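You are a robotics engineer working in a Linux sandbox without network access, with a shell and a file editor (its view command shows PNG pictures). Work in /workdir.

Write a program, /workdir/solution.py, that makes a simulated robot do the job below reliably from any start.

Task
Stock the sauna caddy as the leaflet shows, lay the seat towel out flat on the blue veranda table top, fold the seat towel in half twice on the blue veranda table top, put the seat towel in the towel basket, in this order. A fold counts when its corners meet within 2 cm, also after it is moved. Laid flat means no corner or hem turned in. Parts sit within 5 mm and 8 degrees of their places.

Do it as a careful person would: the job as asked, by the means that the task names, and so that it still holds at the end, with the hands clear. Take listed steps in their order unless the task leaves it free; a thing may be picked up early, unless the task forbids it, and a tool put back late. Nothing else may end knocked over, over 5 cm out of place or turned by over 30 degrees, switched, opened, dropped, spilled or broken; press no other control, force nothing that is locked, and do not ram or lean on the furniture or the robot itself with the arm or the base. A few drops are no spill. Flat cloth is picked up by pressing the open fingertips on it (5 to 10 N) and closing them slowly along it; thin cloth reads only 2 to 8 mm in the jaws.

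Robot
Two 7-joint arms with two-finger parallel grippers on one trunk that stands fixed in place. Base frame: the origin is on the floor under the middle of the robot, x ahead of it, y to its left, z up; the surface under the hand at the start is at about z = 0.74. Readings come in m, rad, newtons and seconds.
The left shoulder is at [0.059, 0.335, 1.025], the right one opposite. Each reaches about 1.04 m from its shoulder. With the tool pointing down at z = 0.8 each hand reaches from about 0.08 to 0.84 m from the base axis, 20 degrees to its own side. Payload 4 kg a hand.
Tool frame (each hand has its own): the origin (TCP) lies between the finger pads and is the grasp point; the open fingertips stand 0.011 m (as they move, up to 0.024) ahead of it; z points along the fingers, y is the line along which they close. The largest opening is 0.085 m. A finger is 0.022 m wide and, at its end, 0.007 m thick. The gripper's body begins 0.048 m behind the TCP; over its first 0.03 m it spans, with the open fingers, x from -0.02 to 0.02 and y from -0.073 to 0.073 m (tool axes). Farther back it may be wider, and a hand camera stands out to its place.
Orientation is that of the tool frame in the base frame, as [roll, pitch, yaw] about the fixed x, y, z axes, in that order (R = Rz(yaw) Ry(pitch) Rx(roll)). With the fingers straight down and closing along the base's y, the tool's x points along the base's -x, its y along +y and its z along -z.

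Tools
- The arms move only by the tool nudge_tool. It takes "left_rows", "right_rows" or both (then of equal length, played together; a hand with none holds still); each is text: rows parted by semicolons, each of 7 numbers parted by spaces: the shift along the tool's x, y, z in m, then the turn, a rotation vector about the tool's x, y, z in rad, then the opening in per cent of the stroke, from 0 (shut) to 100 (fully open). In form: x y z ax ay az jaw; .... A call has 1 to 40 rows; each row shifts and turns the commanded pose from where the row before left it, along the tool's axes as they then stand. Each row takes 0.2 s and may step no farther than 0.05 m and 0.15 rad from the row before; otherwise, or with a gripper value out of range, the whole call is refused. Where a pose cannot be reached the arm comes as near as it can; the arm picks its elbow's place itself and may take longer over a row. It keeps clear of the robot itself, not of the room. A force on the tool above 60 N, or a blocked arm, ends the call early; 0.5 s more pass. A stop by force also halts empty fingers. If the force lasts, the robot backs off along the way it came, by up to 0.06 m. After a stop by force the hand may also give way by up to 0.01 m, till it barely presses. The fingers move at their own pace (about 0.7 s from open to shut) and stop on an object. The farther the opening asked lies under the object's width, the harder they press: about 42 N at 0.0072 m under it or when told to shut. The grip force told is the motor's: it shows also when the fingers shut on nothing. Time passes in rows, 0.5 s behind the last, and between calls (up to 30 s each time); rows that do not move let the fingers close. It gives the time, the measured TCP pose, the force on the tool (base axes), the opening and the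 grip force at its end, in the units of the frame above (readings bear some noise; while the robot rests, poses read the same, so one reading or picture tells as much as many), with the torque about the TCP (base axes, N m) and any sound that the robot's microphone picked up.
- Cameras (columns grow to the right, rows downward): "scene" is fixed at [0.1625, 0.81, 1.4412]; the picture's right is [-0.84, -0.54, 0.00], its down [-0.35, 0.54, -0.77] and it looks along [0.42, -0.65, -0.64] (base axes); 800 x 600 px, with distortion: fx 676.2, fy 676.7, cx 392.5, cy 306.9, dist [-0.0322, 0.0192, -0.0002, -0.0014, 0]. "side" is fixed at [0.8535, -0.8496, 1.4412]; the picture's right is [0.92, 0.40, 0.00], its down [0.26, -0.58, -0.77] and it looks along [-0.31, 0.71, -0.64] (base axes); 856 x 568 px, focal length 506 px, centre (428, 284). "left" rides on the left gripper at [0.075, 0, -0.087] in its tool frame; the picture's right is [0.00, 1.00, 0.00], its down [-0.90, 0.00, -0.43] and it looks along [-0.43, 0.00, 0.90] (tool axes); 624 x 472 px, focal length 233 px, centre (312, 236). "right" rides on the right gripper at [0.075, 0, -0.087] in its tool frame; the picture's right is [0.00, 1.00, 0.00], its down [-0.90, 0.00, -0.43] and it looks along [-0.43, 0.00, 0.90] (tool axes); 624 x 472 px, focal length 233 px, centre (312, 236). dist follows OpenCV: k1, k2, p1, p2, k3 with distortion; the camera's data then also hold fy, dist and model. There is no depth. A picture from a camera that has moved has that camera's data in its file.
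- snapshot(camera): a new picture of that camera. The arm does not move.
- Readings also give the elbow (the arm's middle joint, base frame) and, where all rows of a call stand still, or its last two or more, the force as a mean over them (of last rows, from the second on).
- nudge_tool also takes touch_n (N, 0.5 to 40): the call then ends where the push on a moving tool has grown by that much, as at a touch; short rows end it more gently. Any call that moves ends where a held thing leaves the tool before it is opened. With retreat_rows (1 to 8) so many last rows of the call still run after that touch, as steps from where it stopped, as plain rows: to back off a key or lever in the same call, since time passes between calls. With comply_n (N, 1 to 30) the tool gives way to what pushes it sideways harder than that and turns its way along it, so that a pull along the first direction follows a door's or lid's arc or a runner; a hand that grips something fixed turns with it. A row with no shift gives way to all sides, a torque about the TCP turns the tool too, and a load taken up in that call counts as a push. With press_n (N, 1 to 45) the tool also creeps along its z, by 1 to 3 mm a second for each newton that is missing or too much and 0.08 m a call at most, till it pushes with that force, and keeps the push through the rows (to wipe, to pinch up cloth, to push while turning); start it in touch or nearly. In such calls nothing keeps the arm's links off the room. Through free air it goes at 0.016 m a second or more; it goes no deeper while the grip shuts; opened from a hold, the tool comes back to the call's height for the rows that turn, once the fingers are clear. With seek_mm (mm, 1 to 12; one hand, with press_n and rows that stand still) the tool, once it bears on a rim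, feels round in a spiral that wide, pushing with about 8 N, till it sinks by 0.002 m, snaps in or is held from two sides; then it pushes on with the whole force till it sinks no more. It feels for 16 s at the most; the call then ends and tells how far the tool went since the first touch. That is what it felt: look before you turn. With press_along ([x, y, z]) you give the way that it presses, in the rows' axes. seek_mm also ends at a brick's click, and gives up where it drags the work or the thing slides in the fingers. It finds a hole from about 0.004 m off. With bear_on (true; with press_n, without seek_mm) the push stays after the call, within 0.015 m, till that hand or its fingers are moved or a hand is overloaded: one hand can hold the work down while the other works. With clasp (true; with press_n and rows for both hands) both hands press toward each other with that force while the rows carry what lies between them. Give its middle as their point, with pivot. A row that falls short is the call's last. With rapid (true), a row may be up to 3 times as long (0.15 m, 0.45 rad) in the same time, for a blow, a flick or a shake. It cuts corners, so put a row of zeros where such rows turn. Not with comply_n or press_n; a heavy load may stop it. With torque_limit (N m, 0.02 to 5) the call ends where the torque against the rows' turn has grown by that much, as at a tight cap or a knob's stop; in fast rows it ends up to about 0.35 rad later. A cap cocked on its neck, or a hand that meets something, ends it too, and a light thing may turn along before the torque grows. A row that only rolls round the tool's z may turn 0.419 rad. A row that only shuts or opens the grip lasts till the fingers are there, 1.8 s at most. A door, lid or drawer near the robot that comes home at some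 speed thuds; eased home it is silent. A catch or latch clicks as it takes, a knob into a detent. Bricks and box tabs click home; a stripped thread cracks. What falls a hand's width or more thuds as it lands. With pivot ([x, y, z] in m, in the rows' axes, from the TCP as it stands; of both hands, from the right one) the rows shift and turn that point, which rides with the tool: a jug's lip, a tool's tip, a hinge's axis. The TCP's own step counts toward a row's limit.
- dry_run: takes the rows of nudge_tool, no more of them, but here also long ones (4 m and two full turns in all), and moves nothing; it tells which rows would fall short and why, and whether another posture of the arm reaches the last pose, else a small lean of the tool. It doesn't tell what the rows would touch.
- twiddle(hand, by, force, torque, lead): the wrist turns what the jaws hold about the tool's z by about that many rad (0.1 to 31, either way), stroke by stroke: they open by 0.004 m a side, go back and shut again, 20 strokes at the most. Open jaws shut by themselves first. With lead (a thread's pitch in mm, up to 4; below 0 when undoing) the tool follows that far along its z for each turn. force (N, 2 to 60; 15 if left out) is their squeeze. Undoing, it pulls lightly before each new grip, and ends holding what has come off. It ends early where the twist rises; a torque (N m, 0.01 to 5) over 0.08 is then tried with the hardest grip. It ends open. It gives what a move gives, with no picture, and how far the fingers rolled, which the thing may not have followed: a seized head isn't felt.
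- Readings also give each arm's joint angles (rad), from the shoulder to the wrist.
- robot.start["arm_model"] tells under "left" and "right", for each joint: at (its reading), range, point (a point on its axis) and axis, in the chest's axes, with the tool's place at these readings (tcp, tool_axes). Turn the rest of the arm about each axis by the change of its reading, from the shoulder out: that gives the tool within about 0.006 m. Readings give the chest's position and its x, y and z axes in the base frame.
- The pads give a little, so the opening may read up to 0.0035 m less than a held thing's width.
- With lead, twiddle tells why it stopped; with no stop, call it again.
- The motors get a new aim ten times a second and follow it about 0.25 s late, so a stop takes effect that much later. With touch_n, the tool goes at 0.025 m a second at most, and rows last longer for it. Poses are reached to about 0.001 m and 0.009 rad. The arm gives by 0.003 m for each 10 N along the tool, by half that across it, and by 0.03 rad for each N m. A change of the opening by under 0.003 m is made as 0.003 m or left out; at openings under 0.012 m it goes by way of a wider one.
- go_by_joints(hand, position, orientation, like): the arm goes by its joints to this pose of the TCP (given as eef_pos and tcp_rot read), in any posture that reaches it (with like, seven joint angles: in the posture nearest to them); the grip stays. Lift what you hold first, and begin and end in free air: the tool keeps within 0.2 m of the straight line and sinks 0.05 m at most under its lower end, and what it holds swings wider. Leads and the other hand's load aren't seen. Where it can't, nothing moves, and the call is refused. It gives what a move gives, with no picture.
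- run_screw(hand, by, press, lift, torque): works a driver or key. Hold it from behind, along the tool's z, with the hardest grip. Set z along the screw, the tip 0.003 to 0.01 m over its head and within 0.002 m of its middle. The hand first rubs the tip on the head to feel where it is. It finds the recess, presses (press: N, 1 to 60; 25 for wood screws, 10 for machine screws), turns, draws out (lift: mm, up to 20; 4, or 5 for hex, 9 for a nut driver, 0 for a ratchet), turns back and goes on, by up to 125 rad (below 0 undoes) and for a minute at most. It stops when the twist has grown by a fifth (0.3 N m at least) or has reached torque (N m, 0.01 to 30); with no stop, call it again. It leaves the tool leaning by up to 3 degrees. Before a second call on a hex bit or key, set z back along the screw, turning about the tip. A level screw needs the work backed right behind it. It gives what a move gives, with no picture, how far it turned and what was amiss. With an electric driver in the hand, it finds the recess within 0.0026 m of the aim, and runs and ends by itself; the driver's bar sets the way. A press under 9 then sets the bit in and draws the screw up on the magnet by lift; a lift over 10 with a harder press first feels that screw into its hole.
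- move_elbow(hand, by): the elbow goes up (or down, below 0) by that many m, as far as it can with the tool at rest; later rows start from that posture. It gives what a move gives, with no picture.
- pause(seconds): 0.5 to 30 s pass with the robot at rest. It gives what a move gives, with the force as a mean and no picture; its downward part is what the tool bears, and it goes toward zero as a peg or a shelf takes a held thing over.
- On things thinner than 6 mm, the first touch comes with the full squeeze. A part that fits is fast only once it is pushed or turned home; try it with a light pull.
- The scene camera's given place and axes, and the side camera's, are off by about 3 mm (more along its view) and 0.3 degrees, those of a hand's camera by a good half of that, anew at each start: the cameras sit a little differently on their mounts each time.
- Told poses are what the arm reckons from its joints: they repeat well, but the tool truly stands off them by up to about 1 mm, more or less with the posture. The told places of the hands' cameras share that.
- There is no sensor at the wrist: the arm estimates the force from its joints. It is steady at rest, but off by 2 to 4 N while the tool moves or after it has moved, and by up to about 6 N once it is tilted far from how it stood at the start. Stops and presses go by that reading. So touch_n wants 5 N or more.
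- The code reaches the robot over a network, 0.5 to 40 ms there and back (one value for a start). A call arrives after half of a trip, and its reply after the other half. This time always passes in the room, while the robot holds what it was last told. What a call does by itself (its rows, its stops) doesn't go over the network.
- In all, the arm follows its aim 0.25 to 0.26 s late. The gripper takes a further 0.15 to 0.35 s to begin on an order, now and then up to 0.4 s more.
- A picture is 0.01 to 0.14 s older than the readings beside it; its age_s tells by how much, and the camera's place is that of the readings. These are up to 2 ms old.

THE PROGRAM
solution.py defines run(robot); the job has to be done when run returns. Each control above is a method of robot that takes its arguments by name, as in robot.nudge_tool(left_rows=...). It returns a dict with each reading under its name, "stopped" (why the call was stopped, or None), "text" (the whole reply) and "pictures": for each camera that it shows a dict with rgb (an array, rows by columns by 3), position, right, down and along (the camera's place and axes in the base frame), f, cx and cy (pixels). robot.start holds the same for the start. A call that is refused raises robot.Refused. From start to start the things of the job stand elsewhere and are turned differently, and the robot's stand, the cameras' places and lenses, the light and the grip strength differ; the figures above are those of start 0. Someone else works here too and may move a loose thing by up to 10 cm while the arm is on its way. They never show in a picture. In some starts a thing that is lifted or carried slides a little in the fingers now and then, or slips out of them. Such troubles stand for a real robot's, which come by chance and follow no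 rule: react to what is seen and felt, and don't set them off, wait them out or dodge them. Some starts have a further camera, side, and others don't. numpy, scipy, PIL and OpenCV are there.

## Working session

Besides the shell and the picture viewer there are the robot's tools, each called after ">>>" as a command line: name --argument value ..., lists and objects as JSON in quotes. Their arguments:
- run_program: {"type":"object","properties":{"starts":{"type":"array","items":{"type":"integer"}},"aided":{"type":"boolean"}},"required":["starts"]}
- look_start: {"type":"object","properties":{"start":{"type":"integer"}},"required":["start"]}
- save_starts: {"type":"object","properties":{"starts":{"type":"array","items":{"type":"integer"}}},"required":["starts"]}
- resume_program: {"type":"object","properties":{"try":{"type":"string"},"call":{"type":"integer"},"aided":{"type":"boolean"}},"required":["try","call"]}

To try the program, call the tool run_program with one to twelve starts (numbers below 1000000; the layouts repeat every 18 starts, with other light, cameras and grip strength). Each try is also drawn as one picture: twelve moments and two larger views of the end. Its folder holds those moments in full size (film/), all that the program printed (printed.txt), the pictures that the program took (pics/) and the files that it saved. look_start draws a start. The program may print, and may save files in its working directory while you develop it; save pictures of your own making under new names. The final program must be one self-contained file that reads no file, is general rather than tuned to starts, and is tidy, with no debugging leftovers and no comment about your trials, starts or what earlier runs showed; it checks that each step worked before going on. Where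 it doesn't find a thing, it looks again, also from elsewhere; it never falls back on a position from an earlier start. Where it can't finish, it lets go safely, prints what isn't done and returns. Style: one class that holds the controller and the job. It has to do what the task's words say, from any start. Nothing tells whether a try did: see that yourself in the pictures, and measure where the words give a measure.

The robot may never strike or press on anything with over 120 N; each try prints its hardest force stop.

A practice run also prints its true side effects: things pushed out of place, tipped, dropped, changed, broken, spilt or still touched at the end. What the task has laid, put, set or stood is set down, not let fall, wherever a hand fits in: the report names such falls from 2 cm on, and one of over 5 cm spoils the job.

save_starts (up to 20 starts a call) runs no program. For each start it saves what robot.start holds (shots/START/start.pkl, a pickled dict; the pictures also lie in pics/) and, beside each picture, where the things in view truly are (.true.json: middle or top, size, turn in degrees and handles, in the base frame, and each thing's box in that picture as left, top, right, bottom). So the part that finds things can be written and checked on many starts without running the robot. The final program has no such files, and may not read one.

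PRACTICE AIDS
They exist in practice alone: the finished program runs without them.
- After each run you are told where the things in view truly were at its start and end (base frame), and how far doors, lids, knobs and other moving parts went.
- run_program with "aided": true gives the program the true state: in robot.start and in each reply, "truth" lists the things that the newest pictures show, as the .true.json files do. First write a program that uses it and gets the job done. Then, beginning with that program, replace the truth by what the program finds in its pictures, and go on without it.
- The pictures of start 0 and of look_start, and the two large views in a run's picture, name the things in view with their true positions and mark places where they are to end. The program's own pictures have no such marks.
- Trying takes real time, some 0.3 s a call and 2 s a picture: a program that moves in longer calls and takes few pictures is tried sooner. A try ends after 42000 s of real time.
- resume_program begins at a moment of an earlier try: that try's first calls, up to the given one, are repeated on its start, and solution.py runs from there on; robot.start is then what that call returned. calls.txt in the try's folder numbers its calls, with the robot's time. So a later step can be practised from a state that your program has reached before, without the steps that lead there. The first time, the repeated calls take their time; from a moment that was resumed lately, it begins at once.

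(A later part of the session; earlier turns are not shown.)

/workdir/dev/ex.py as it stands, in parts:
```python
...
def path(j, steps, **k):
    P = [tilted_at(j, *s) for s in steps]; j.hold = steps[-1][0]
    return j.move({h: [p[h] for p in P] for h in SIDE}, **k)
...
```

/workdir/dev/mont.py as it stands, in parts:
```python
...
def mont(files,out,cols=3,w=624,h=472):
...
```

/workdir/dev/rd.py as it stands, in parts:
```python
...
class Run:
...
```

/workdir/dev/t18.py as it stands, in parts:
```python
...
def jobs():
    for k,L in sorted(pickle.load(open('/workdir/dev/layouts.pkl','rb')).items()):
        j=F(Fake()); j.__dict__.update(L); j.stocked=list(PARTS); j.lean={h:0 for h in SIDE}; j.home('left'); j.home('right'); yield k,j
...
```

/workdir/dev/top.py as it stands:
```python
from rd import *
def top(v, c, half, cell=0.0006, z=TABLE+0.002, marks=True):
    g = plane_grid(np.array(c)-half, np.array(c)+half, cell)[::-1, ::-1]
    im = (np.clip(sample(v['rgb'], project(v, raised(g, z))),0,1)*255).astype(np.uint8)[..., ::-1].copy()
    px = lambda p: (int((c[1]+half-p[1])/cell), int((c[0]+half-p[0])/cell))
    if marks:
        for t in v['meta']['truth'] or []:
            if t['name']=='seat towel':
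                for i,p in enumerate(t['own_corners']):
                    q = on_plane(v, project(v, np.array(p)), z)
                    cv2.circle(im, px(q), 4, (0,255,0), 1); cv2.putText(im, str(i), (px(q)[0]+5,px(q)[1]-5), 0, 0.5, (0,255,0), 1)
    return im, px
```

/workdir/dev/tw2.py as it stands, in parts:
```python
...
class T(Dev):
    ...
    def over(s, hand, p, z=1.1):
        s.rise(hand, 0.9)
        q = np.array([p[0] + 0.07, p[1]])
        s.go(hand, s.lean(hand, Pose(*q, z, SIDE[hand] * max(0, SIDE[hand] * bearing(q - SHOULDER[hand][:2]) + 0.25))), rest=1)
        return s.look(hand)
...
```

View /workdir/v/a.png

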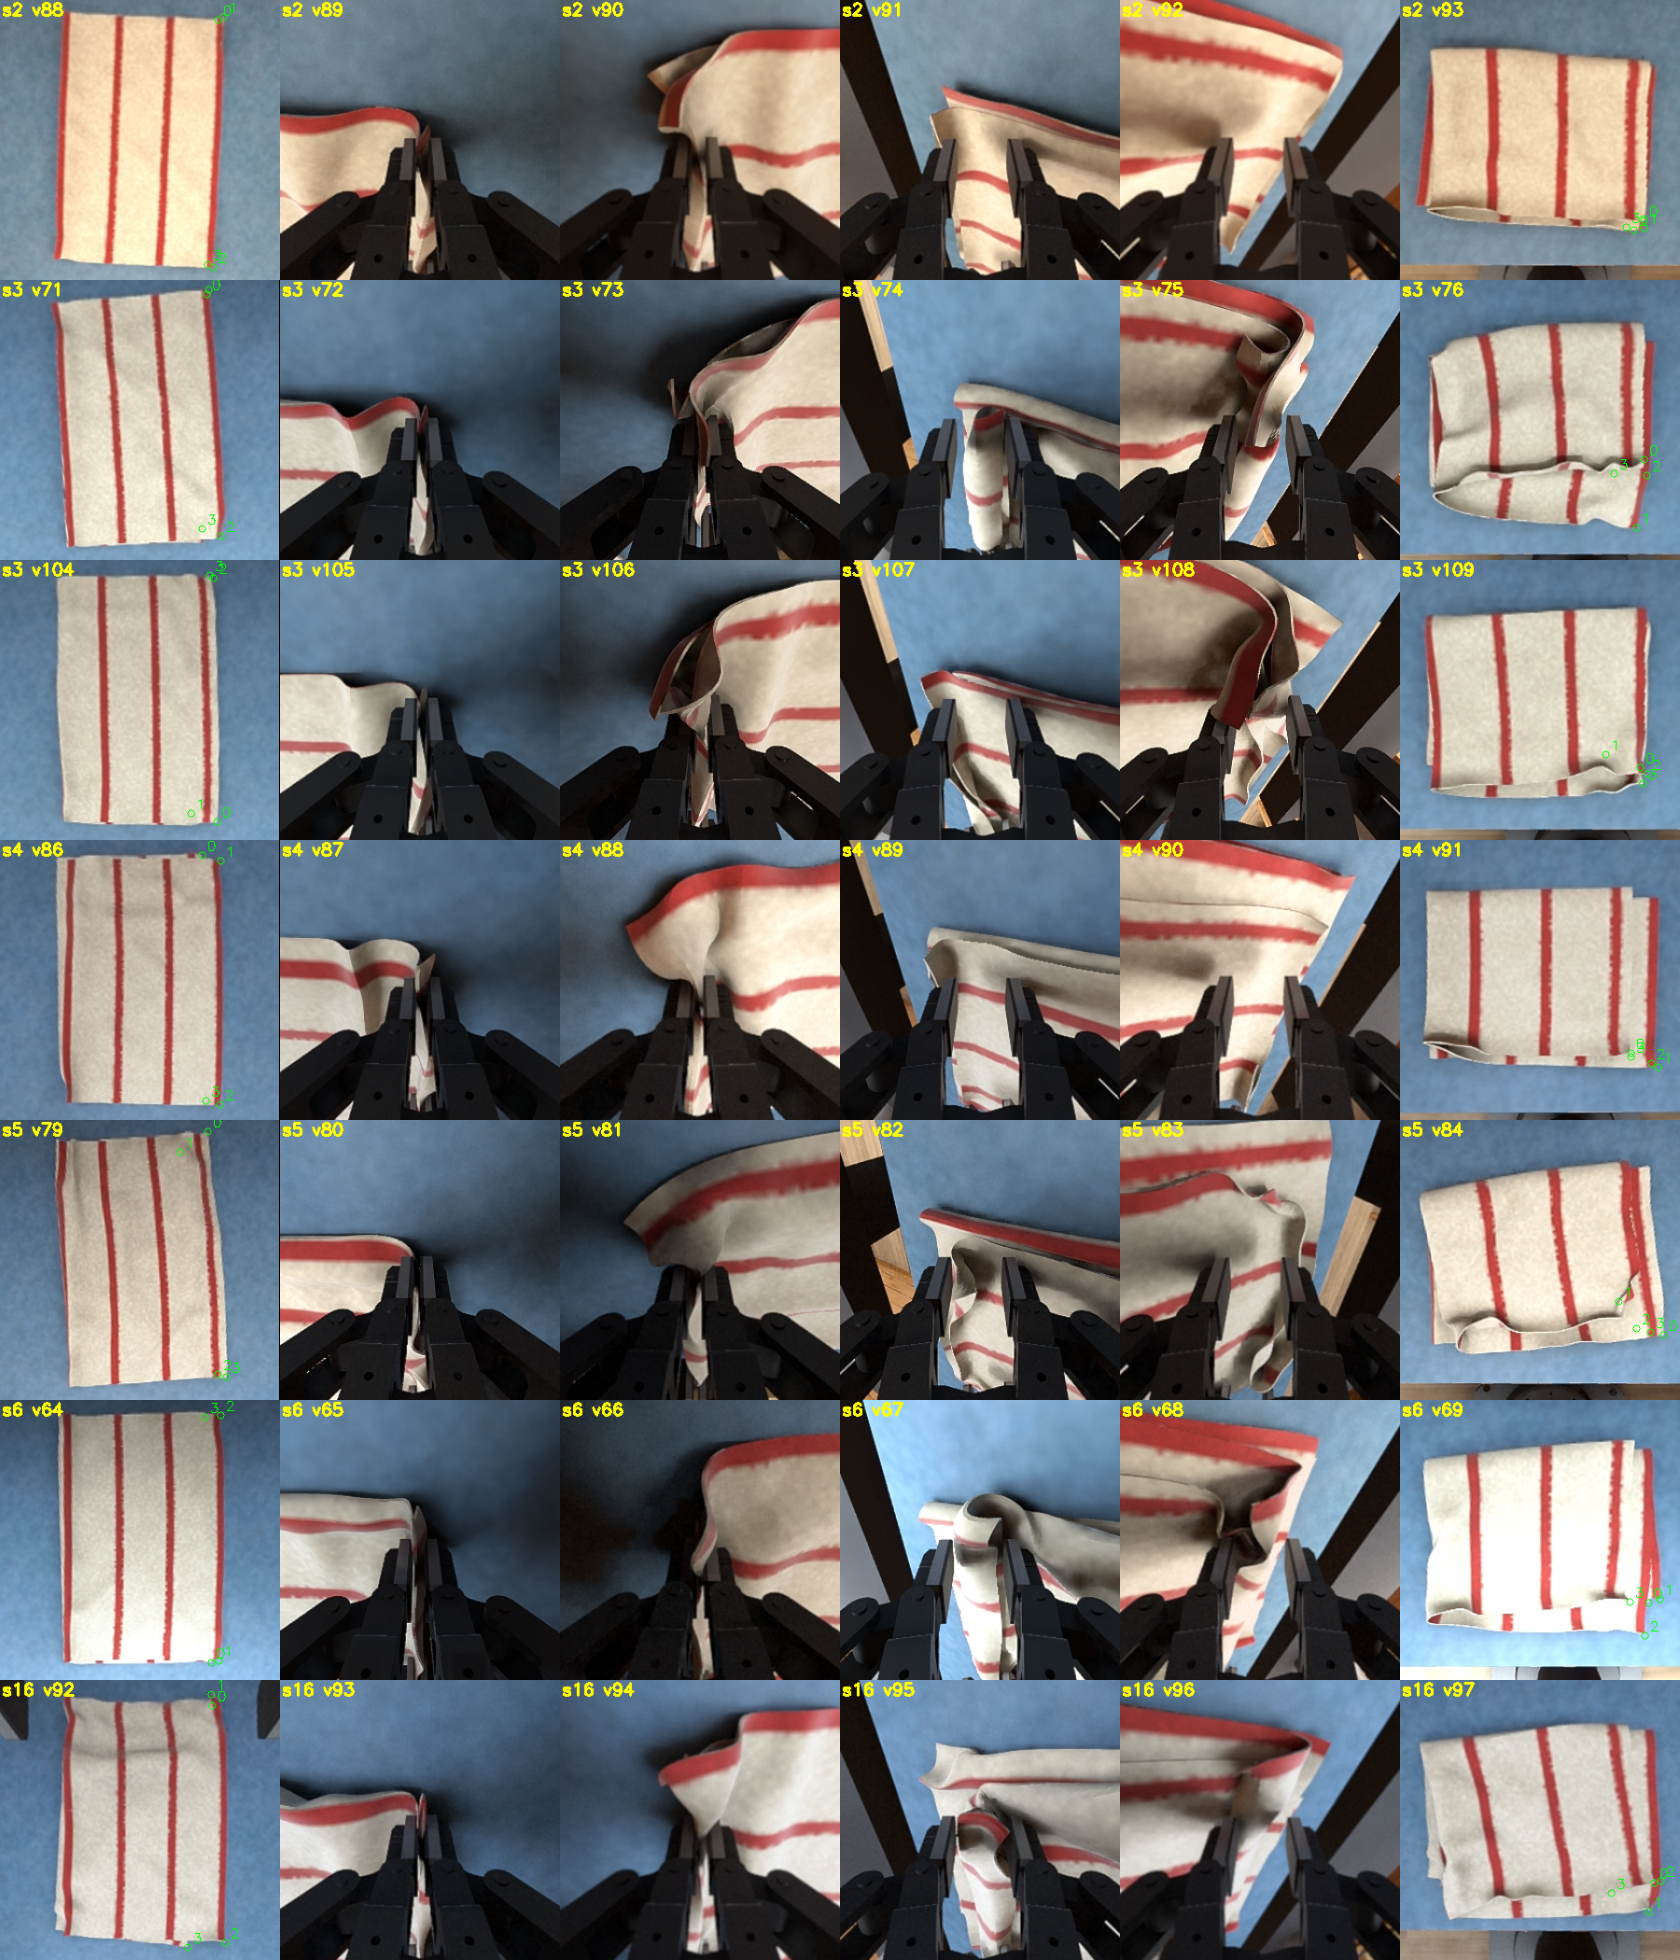

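```bash
cd /workdir
python - <<'E'
import re, numpy as np
np.set_printoptions(suppress=True, linewidth=200)
for s in (2,4,5,6,16):
    log=open(f'/workdir/runs/056_start{s}/log.txt').read(); b=float(re.findall(r'basket \[(.*?)\]',log)[-1].split()[2])
    tail=log[log.rindex('C quarter')-20:]
    R=np.array([[np.cos(b),-np.sin(b)],[np.sin(b),np.cos(b)]]); print('s',s,re.findall(r'(?:shut|eased) .*',tail))
    ref=None
    for tag,c in re.findall(r'C (\w+) (\[\[.*\]\])',tail):
        c=np.array(eval(c),float); c[:,:2]=c[:,:2]@R; c[:,:2]-=c[:,:2].mean(0)
        if ref is None: ref=c.copy(); print('  ',tag,c.round().astype(int).tolist())
        else: print('  ',tag,(c-ref).round().astype(int).tolist())
E
python - <<'E'
import sys; sys.path.insert(0,'/workdir/dev')
from top import *
ims=[]
for s in (2,4,6,16):
    r=Run(f'056_start{s}'); n=len(r.meta)
    for k in range(n-5,n):
        im=cv2.resize(cv2.imread(r.files[k])[30:400,112:512],(340,315)); cv2.putText(im,f's{s} v{k}',(2,16),0,0.6,(0,255,255),2); ims.append(im)
mont(ims,'/workdir/v/a.png',5,340,315)
E
```

```text
s 2 ['shut [(0.0128, [1.1, -5.5, 10.0])]', 'eased [0.0128]']
   quarter [[-5, -8, 13], [-8, 2, 0], [3, 5, 3], [10, 1, 1]]
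   pinched [[1, 0, -2], [0, 0, 0], [0, -1, 1], [0, 0, 1]]
   rim [[0, -10, -3], [1, -4, 1], [-1, 6, 1], [-1, 7, 1]]
   in [[-5, -11, 0], [2, -2, 14], [3, 5, 21], [0, 8, 18]]
   stowed [[-4, -13, 0], [3, -4, 13], [2, 7, 11], [-1, 10, 11]]
s 4 ['shut [(0.0129, [-0.7, -0.7, 10.3])]', 'eased [0.0117]']
   quarter [[15, -8, 20], [-13, 6, 9], [-12, 4, 0], [10, -3, 1]]
   pinched [[1, 1, -3], [-1, -1, 0], [0, 0, 0], [0, 0, 0]]
   rim [[1, -2, -5], [0, -2, 0], [0, 1, 0], [0, 2, 1]]
   in [[-4, -7, -2], [-2, -2, 5], [0, 2, 6], [6, 7, 8]]
   stowed [[-5, -7, -2], [-2, -2, 6], [1, 3, 5], [6, 7, 8]]
s 5 ['shut [(0.0068, [0.1, -2.9, 10.8])]', 'eased [0.003]']
   quarter [[-20, 14, 0], [22, -26, 4], [5, 4, 0], [-7, 8, 6]]
   pinched [[-2, -2, 0], [2, 2, 0], [1, 0, 0], [-1, 0, -1]]
   rim [[-1, -1, 2], [2, -3, 1], [0, 3, 0], [-1, 1, 2]]
   in [[4, 1, 5], [-11, -11, 5], [3, 6, 5], [5, 5, 6]]
   stowed [[3, 1, 5], [-11, -12, 5], [3, 6, 5], [5, 5, 6]]
s 6 ['shut [(0.004, [-1.4, -0.2, 13.3])]', 'eased [0.0036]']
   quarter [[-5, -6, 0], [-15, -10, 0], [2, 25, 8], [18, -9, 20]]
   pinched [[2, -1, 0], [1, -5, 0], [-3, -1, -1], [0, 7, -3]]
   rim [[3, 7, 2], [2, -4, 0], [-3, -7, 1], [-2, 5, -9]]
   in [[6, 19, 10], [3, 6, 5], [-3, -13, 9], [-5, -12, 0]]
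   stowed [[6, 18, 11], [2, 5, 5], [-3, -14, 9], [-5, -9, 1]]
s 16 ['shut [(0.0053, [-1.8, -0.9, 15.3])]', 'eased [0.0037]']
   quarter [[-8, -8, 10], [-5, 19, 0], [-18, -9, 3], [32, -2, 0]]
   pinched [[1, 1, 1], [-1, 0, 0], [1, -2, 0], [0, 1, 0]]
   rim [[-1, 2, 0], [3, 0, 0], [0, 1, -1], [-1, -3, 0]]
   in [[0, 1, 5], [14, -6, 20], [-3, 4, 4], [-12, 1, 6]]
   stowed [[0, 2, 5], [15, -5, 5], [-3, 4, 3], [-12, 0, 6]]
```

View /workdir/v/a.png

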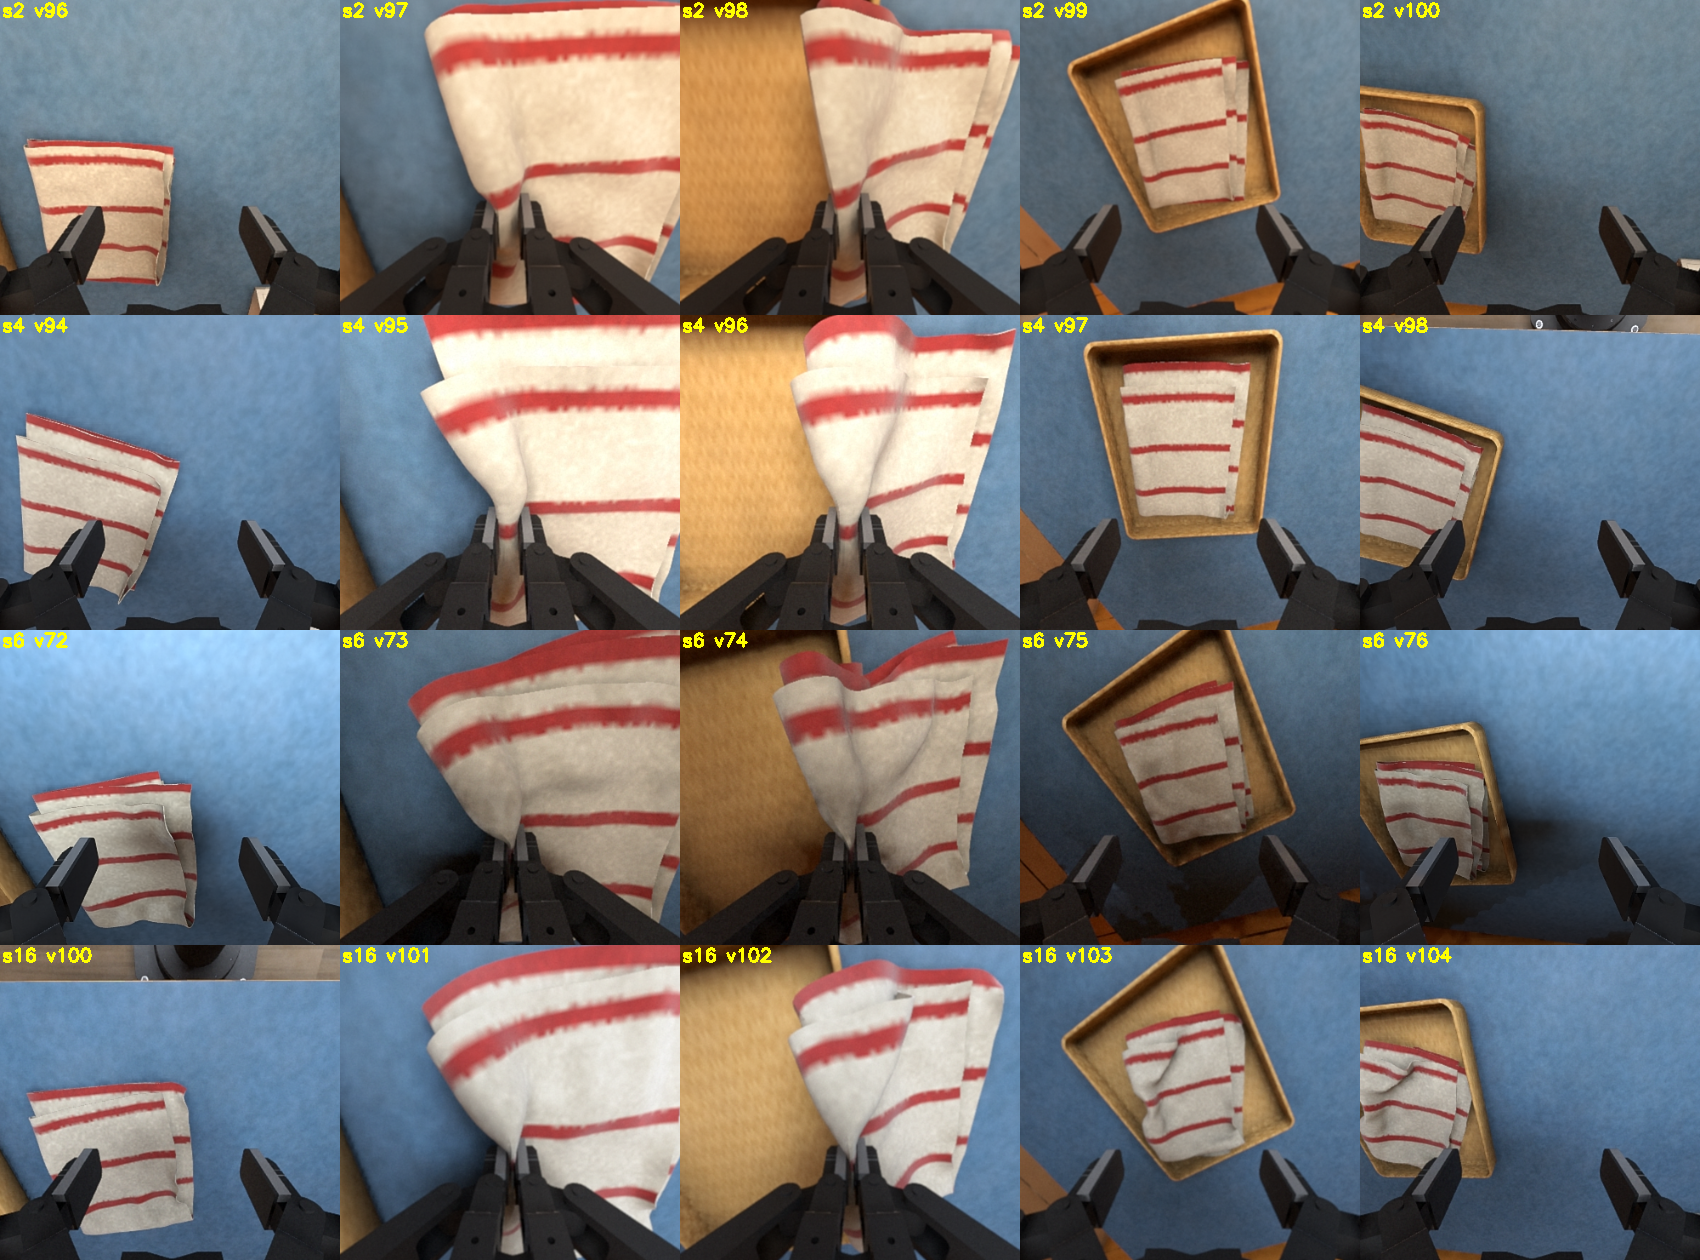

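```bash
cd /workdir && wc -l dev/*.py | tail -60
```

```text
  1446 dev/core_051.py
  1397 dev/core_053.py
    10 dev/corn.py
     8 dev/crop.py
    52 dev/devjob.py
    82 dev/ex.py
    25 dev/fake.py
    20 dev/geo.py
    25 dev/ir1.py
    29 dev/ir10.py
    37 dev/ir11.py
    13 dev/ir12.py
    53 dev/ir13.py
    19 dev/ir14.py
    32 dev/ir15.py
    27 dev/ir16.py
    26 dev/ir17.py
    25 dev/ir18.py
    41 dev/ir2.py
    17 dev/ir3.py
    70 dev/ir4.py
    27 dev/ir5.py
    35 dev/ir6.py
    32 dev/ir7.py
    21 dev/ir8.py
    30 dev/ir9.py
    16 dev/lg.py
    56 dev/lib0.py
    16 dev/mont.py
    28 dev/rd.py
    41 dev/res.py
    16 dev/rounds.py
    10 dev/sidev.py
    21 dev/story.py
    16 dev/t1.py
    16 dev/t10.py
    13 dev/t11.py
    15 dev/t12.py
    33 dev/t13.py
    26 dev/t14.py
    37 dev/t15.py
    12 dev/t16.py
    19 dev/t17.py
    41 dev/t18.py
    20 dev/t2.py
    22 dev/t3.py
    17 dev/t4.py
    20 dev/t5.py
    32 dev/t6.py
    25 dev/t7.py
    14 dev/t8.py
    16 dev/t9.py
    12 dev/top.py
    96 dev/tw1.py
   141 dev/tw2.py
    51 dev/tw3.py
    24 dev/whole.py
     8 dev/wv.py
     9 dev/zoom.py
 11345 total
```

```bash
cd /workdir && grep -n "def \|^class " dev/core.py
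```

```text
79:def spin(angle):
85:def heading(angle):
89:def bearing(vector):
93:def wrap(angle):
97:def unit(vectors):
101:def raised(points, z):
107:def tool_axes(pose):
111:def tip_reach(gap):
116:def hand_boxes(gap):
128:def box_points(boxes, spacing):
137:def radius(part):
141:def height(part):
145:def project(view, points):
151:def on_plane(view, pixels, z):
157:def sample(image, pixels):
166:def plane_grid(low, high, cell):
171:def remounted(view, mount):
178:def image_normals(view, points, tangents):
185:def caddy_edges():
200:def placed(frame, points):
205:def within(frame, points):
210:def part_contour(part, foot, axis, eye):
240:def likeness(view, colour):
242:    def density(name):
251:def part_skin(part):
262:def colour_match(views, part, feet):
278:def ring_match(views, part, grid, cell):
296:def peaks(image, count, spacing):
303:def edge_support(view, points, tangents, shifts):
315:def locate_part(views, part, foot, span):
326:def rim(corners, count):
336:def fit_outline(views, shade, corners, low, high):
358:def find_leaflet(views):
364:def find_basket(views, low=(0.3, -0.65, -0.8), high=(0.8, -0.1, 0.8)):
369:def warmth(view, grid, z=TABLE + 0.003):
376:def table_front(view):
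386:def map_cloth(view, grid, clear):
407:def spaced(outline, step):
415:def vertices(outline, play):
420:def leftward(vector):
424:def red_along(cloth, line, depths):
431:def leg(cloth, point, reach):
437:def bluntness(cloth, point, reaches):
443:def find_hems(cloth):
465:def find_corners(cloth):
477:def find_tip(cloth, direction):
484:def fit_sheet(cloth):
503:def hold_between(left, right):
508:def forward(hold):
512:def wrist(pose):
516:def forearm(hand, pose):
525:def shifted(hold, step, rise=0.0):
529:class SaunaJob:
532:    def __init__(self, robot):
553:    def tool(self, hand):
558:    def width(self, hand):
561:    def resync(self, hand):
568:    def move(self, paths, pace=0.045, rest=0, **options):
604:    def go(self, hand, *poses, **options):
607:    def rise(self, hand, z):
611:    def set_gap(self, hand, gap, rest=1):
617:    def wrist_yaw(self, hand, place, yaw):
623:    def spare_reach(self, hand, pose):
630:    def park_pose(self, hand):
633:    def home(self, hand):
644:    def look(self, hand):
649:    def make_view(self, hand, picture, tool, gap):
667:    def spot_caddy(self, view):
693:    def caddy_hits(self, view, frame, reach):
708:    def fit_caddy(self, views, frame, reaches=(5, 2.5, 1.5), calibrate=False):
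716:        def misses(trial, hits, softness):
732:    def find_caddy(self, view):
739:    def calibrate(self, views):
753:    def obstacles(self, spared):
766:    def clearance(self, pose, cloud, posts):
772:    def plan_grip(self, part, foot, pitches, play):
792:    def survey(self, turn):
803:    def find_parts(self, views):
826:    def take_stock(self, turn):
843:    def holds(self, part):
846:    def pick(self, part):
870:    def check_caddy(self):
878:    def seat(self, part, pose):
891:    def let_go(self, part):
895:    def stock(self, part):
920:    def stock_caddy(self):
936:    def room(self, points):
938:        def from_box(frame, size):
945:    def look_down(self, hand, place, z):
956:    def find_site(self):
974:    def map_towel(self, view):
978:    def see_towel(self, place, z=1.13):
993:    def leaning(self, hand, place, lift, yaw, gap, tilt=(0.0, 0.0), other=None):
1012:    def nearest_yaw(self, hand, place, way):
1017:    def fits(self, hand, pose):
1023:    def apart(self, *poses):
1028:    def park(self, *hands):
1039:    def hands_at(self, hold, gap):
1047:    def carry(self, *holds, gap=0.0, pace=0.04, **options):
1057:    def measure_hold(self):
1061:    def grips(self, *hands):
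1064:    def pinch(self, poses, drift=(0.0, 0.0)):
1086:    def drop(self, *hands):
1091:    def pinch_tip(self, hand, tip, inward):
1104:    def choose_twist(self, holds, gap):
1121:    def plan_lay(self, grip, gap, end, way, length):
1132:    def pinch_pair(self, hold, gap, least=0.0007):
1146:    def hang(self, *holds):
1153:    def lay(self, holds, gap, least=0.0007):
1164:    def release(self, hold):
1171:    def abandon(self):
1188:    def draw_out(self, hand):
1208:    def stretch(self):
1222:    def open_heap(self, cloth, turn):
1250:    def lay_by_hem(self, hem):
1271:    def smooth(self, corners):
1291:    def lies_as(self, cloth, size, stray, misfit):
1302:    def spread(self, cloth, turn):
1313:    def fold_first(self, corners):
1325:    def fold(self, corners, angle, length, grips, depth, least, over=0.0, aside=0.0, skew=0.0):
1353:    def turn_stack(self, middle, place, turn):
1364:    def stow(self, corners):
1387:    def tend_towel(self):
1426:def run(robot):
```

```bash
cd /workdir && sed -n 1,135p dev/core.py
```

```text
"""Stock the sauna caddy, then spread the seat towel, fold it twice and put it in its basket."""
from collections import namedtuple
from itertools import product

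import cv2
import numpy as np
from scipy.optimize import least_squares
from scipy.spatial.distance import cdist
from scipy.spatial.transform import Rotation

TABLE = 0.74
STROKE = 0.085
UP = np.array([0.0, 0.0, 1.0])
SIDE = {"left": 1.0, "right": -1.0}
OTHER = {"left": "right", "right": "left"}
SHOULDER = {"left": np.array([0.06, 0.335, 1.025]), "right": np.array([0.06, -0.335, 1.025])}
UPPER_ARM, FOREARM = 0.421, 0.314
POSTURE = [-0.2, 0.35, -0.5, 1.45, 0.2, 1.4, 2.4]

# A hand's pose. At yaw 0 the fingers close along y and the camera is on the robot's side;
# pitch leans the fingers away from the camera, roll leans them to the left.
Pose = namedtuple("Pose", "x y z yaw pitch roll gap", defaults=(0.0, 0.0, STROKE))

# Where both hands hold the towel: their middle, the fingertips' height over the table, the direction
# from the right hand to the left one, their distance, and how far the fingers lean forward across that line.
Hold = namedtuple("Hold", "x y lift angle span tilt", defaults=(0.0,))

# A round part: its outline as (radius, height) from the foot up, the colour of each stretch of the
# outline and of the top, the height of the fingertips on it, and its hole in the caddy's axes.
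Part = namedtuple("Part", "name outline colours tips hole")
CAN = ((0.024, 0), (0.0265, 0.004), (0.0265, 0.083), (0.024, 0.092))
BOTTLE = ((0.017, 0), (0.017, 0.033), (0.017, 0.055), (0.017, 0.063), (0.0105, 0.074), (0.0115, 0.077), (0.0115, 0.09))
POT = ((0.0205, 0), (0.0205, 0.04), (0.021, 0.041), (0.021, 0.052))
SOAP = ((0.022, 0), (0.023, 0.002), (0.023, 0.034), (0.0215, 0.036))
BRUSH = ((0.0225, 0), (0.0225, 0.015), (0.024, 0.017), (0.024, 0.03), (0.011, 0.037), (0.011, 0.052),
         (0.0155, 0.054), (0.0155, 0.062), (0.012, 0.066))
PARTS = (  # in the leaflet's order
    Part("first can", CAN, (None, "red", None, "metal"), 0.05, (-0.035, 0.12)),
    Part("second can", CAN, (None, "red", None, "metal"), 0.05, (0.035, 0.12)),
    Part("green bottle", BOTTLE, ("green", None, "green", "green", None, "black", "black"), 0.036, (0.035, 0.043)),
    Part("brown bottle", BOTTLE, ("brown", None, "brown", "brown", None, "black", "black"), 0.036, (-0.035, 0.043)),
    Part("balm pot", POT, ("white", None, "blue", "blue"), 0.026, (0.035, -0.034)),
    Part("grey bottle", BOTTLE, ("grey", None, "grey", "grey", None, "black", "black"), 0.036, (-0.035, -0.034)),
    Part("soap", SOAP, (None, "yellow", None, "yellow"), 0.0215, (-0.035, -0.111)),
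    Part("brush", BRUSH, (None,) + ("wood",) * 8, 0.0215, (0.035, -0.111)),
)
CADDY_SIZE = (0.144, 0.32)
CADDY_TOP = TABLE + 0.022
CADDY_FLOOR = TABLE + 0.008
HOLE_PLAY = 0.0015
TALLEST = TABLE + 0.1
LEAFLET = (0.181, 0.42, 0.265)  # depth, width and height of the leaning sheet
BASKET = (0.275, 0.225, 0.04)
TABLE_DEPTH = 0.69
TOWEL = (0.43, 0.33)
STRIPE_PITCH = 0.068
CELL = 0.0015  # the grain of the towel's maps
HEAPED, SMOOTHED, HALVED, QUARTERED = range(4)
SQUARE = np.array([(-0.5, -0.5), (0.5, -0.5), (0.5, 0.5), (-0.5, 0.5)])

# Cloth as seen from above: its outline (counter-clockwise) and area, a map of its red stripes with the
# place of that map's first cell, and whether the picture's border cuts it.
Cloth = namedtuple("Cloth", "outline area origin red cut")

# A hem as a polyline with the cloth on its left, the length of cloth that hangs from it, and how whole it looks.
Hem = namedtuple("Hem", "line drop merit")

# Colours as the middle and the spread of log(red / green), log(blue / green) and log(brightness).
COLOURS = {
    "table": ((-0.42, 0.26, -0.7), (0.14, 0.09, 0.6)), "black": ((0.06, -0.03, -1.45), (0.14, 0.12, 0.4)),
    "blue": ((-0.42, 0.41, -0.22), (0.15, 0.09, 0.25)), "brown": ((0.37, -0.28, -1.2), (0.14, 0.2, 0.4)),
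    "green": ((-0.53, -0.42, -1.1), (0.16, 0.18, 0.45)), "grey": ((-0.02, 0.03, -0.8), (0.09, 0.08, 0.35)),
    "metal": ((0.32, -0.3, -0.55), (0.18, 0.24, 0.35)), "red": ((1.1, 0.27, -0.7), (0.35, 0.16, 0.4)),
    "white": ((0.02, -0.03, -0.45), (0.08, 0.08, 0.45)), "wood": ((0.33, -0.5, -0.3), (0.08, 0.11, 0.4)),
    "yellow": ((0.07, -0.52, -0.2), (0.09, 0.2, 0.3)),
}


def spin(angle):
    """The matrix that turns plane vectors by an angle."""
    c, s = np.cos(angle), np.sin(angle)
    return np.array([[c, -s], [s, c]])


def heading(angle):
    return np.stack([np.cos(angle), np.sin(angle)], -1)


def bearing(vector):
    return np.arctan2(vector[1], vector[0])


def wrap(angle):
    return (angle + np.pi) % (2 * np.pi) - np.pi


def unit(vectors):
    return vectors / np.maximum(np.linalg.norm(vectors, axis=-1, keepdims=True), 1e-12)


def raised(points, z):
    """Plane points as space points at a height."""
    points = np.asarray(points, float)
    return np.concatenate([points, np.broadcast_to(z, points.shape[:-1])[..., None]], -1)


def tool_axes(pose):
    return Rotation.from_euler("ZYX", [pose.yaw, -pose.pitch, pose.roll]).as_matrix() * [-1, 1, -1]


def tip_reach(gap):
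    """How far the fingertips stand ahead of the grasp point."""
    return np.sqrt(0.057 ** 2 - (max(gap, 0.0) / 2 - 0.005) ** 2) - 0.0325


def hand_boxes(gap):
    """The hand as boxes (low corner, high corner) in the tool's axes; the first six are the fingers."""
    tip, half = tip_reach(gap), max(gap, 0.0) / 2
    finger = [((-0.011, half, tip - 0.042), (0.011, half + 0.015, tip)),
              ((-0.02, half + 0.004, tip - 0.062), (0.02, half + 0.034, tip - 0.04)),
              ((-0.02, 0.0, -0.1), (0.02, 0.058 + half / 3, -0.048))]
    mirrored = [((a[0], -b[1], a[2]), (b[0], -a[1], b[2])) for a, b in finger]
    body = [((-0.058, -0.025, -0.12), (0.0, 0.025, -0.079)), ((-0.04, -0.04, -0.2), (0.04, 0.04, -0.098)),
            ((0.066, -0.016, -0.115), (0.102, 0.016, -0.079)), ((0.0, -0.047, -0.175), (0.082, 0.047, -0.132))]
    return np.array(finger + mirrored + body)


def box_points(boxes, spacing):
    """Points that fill boxes, corners included."""
    clouds = []
    for low, high in boxes:
        ticks = [np.linspace(a, b, 2 + int((b - a) / spacing)) for a, b in zip(low, high)]
        clouds.append(np.stack(np.meshgrid(*ticks), -1).reshape(-1, 3))
    return np.vstack(clouds)
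```

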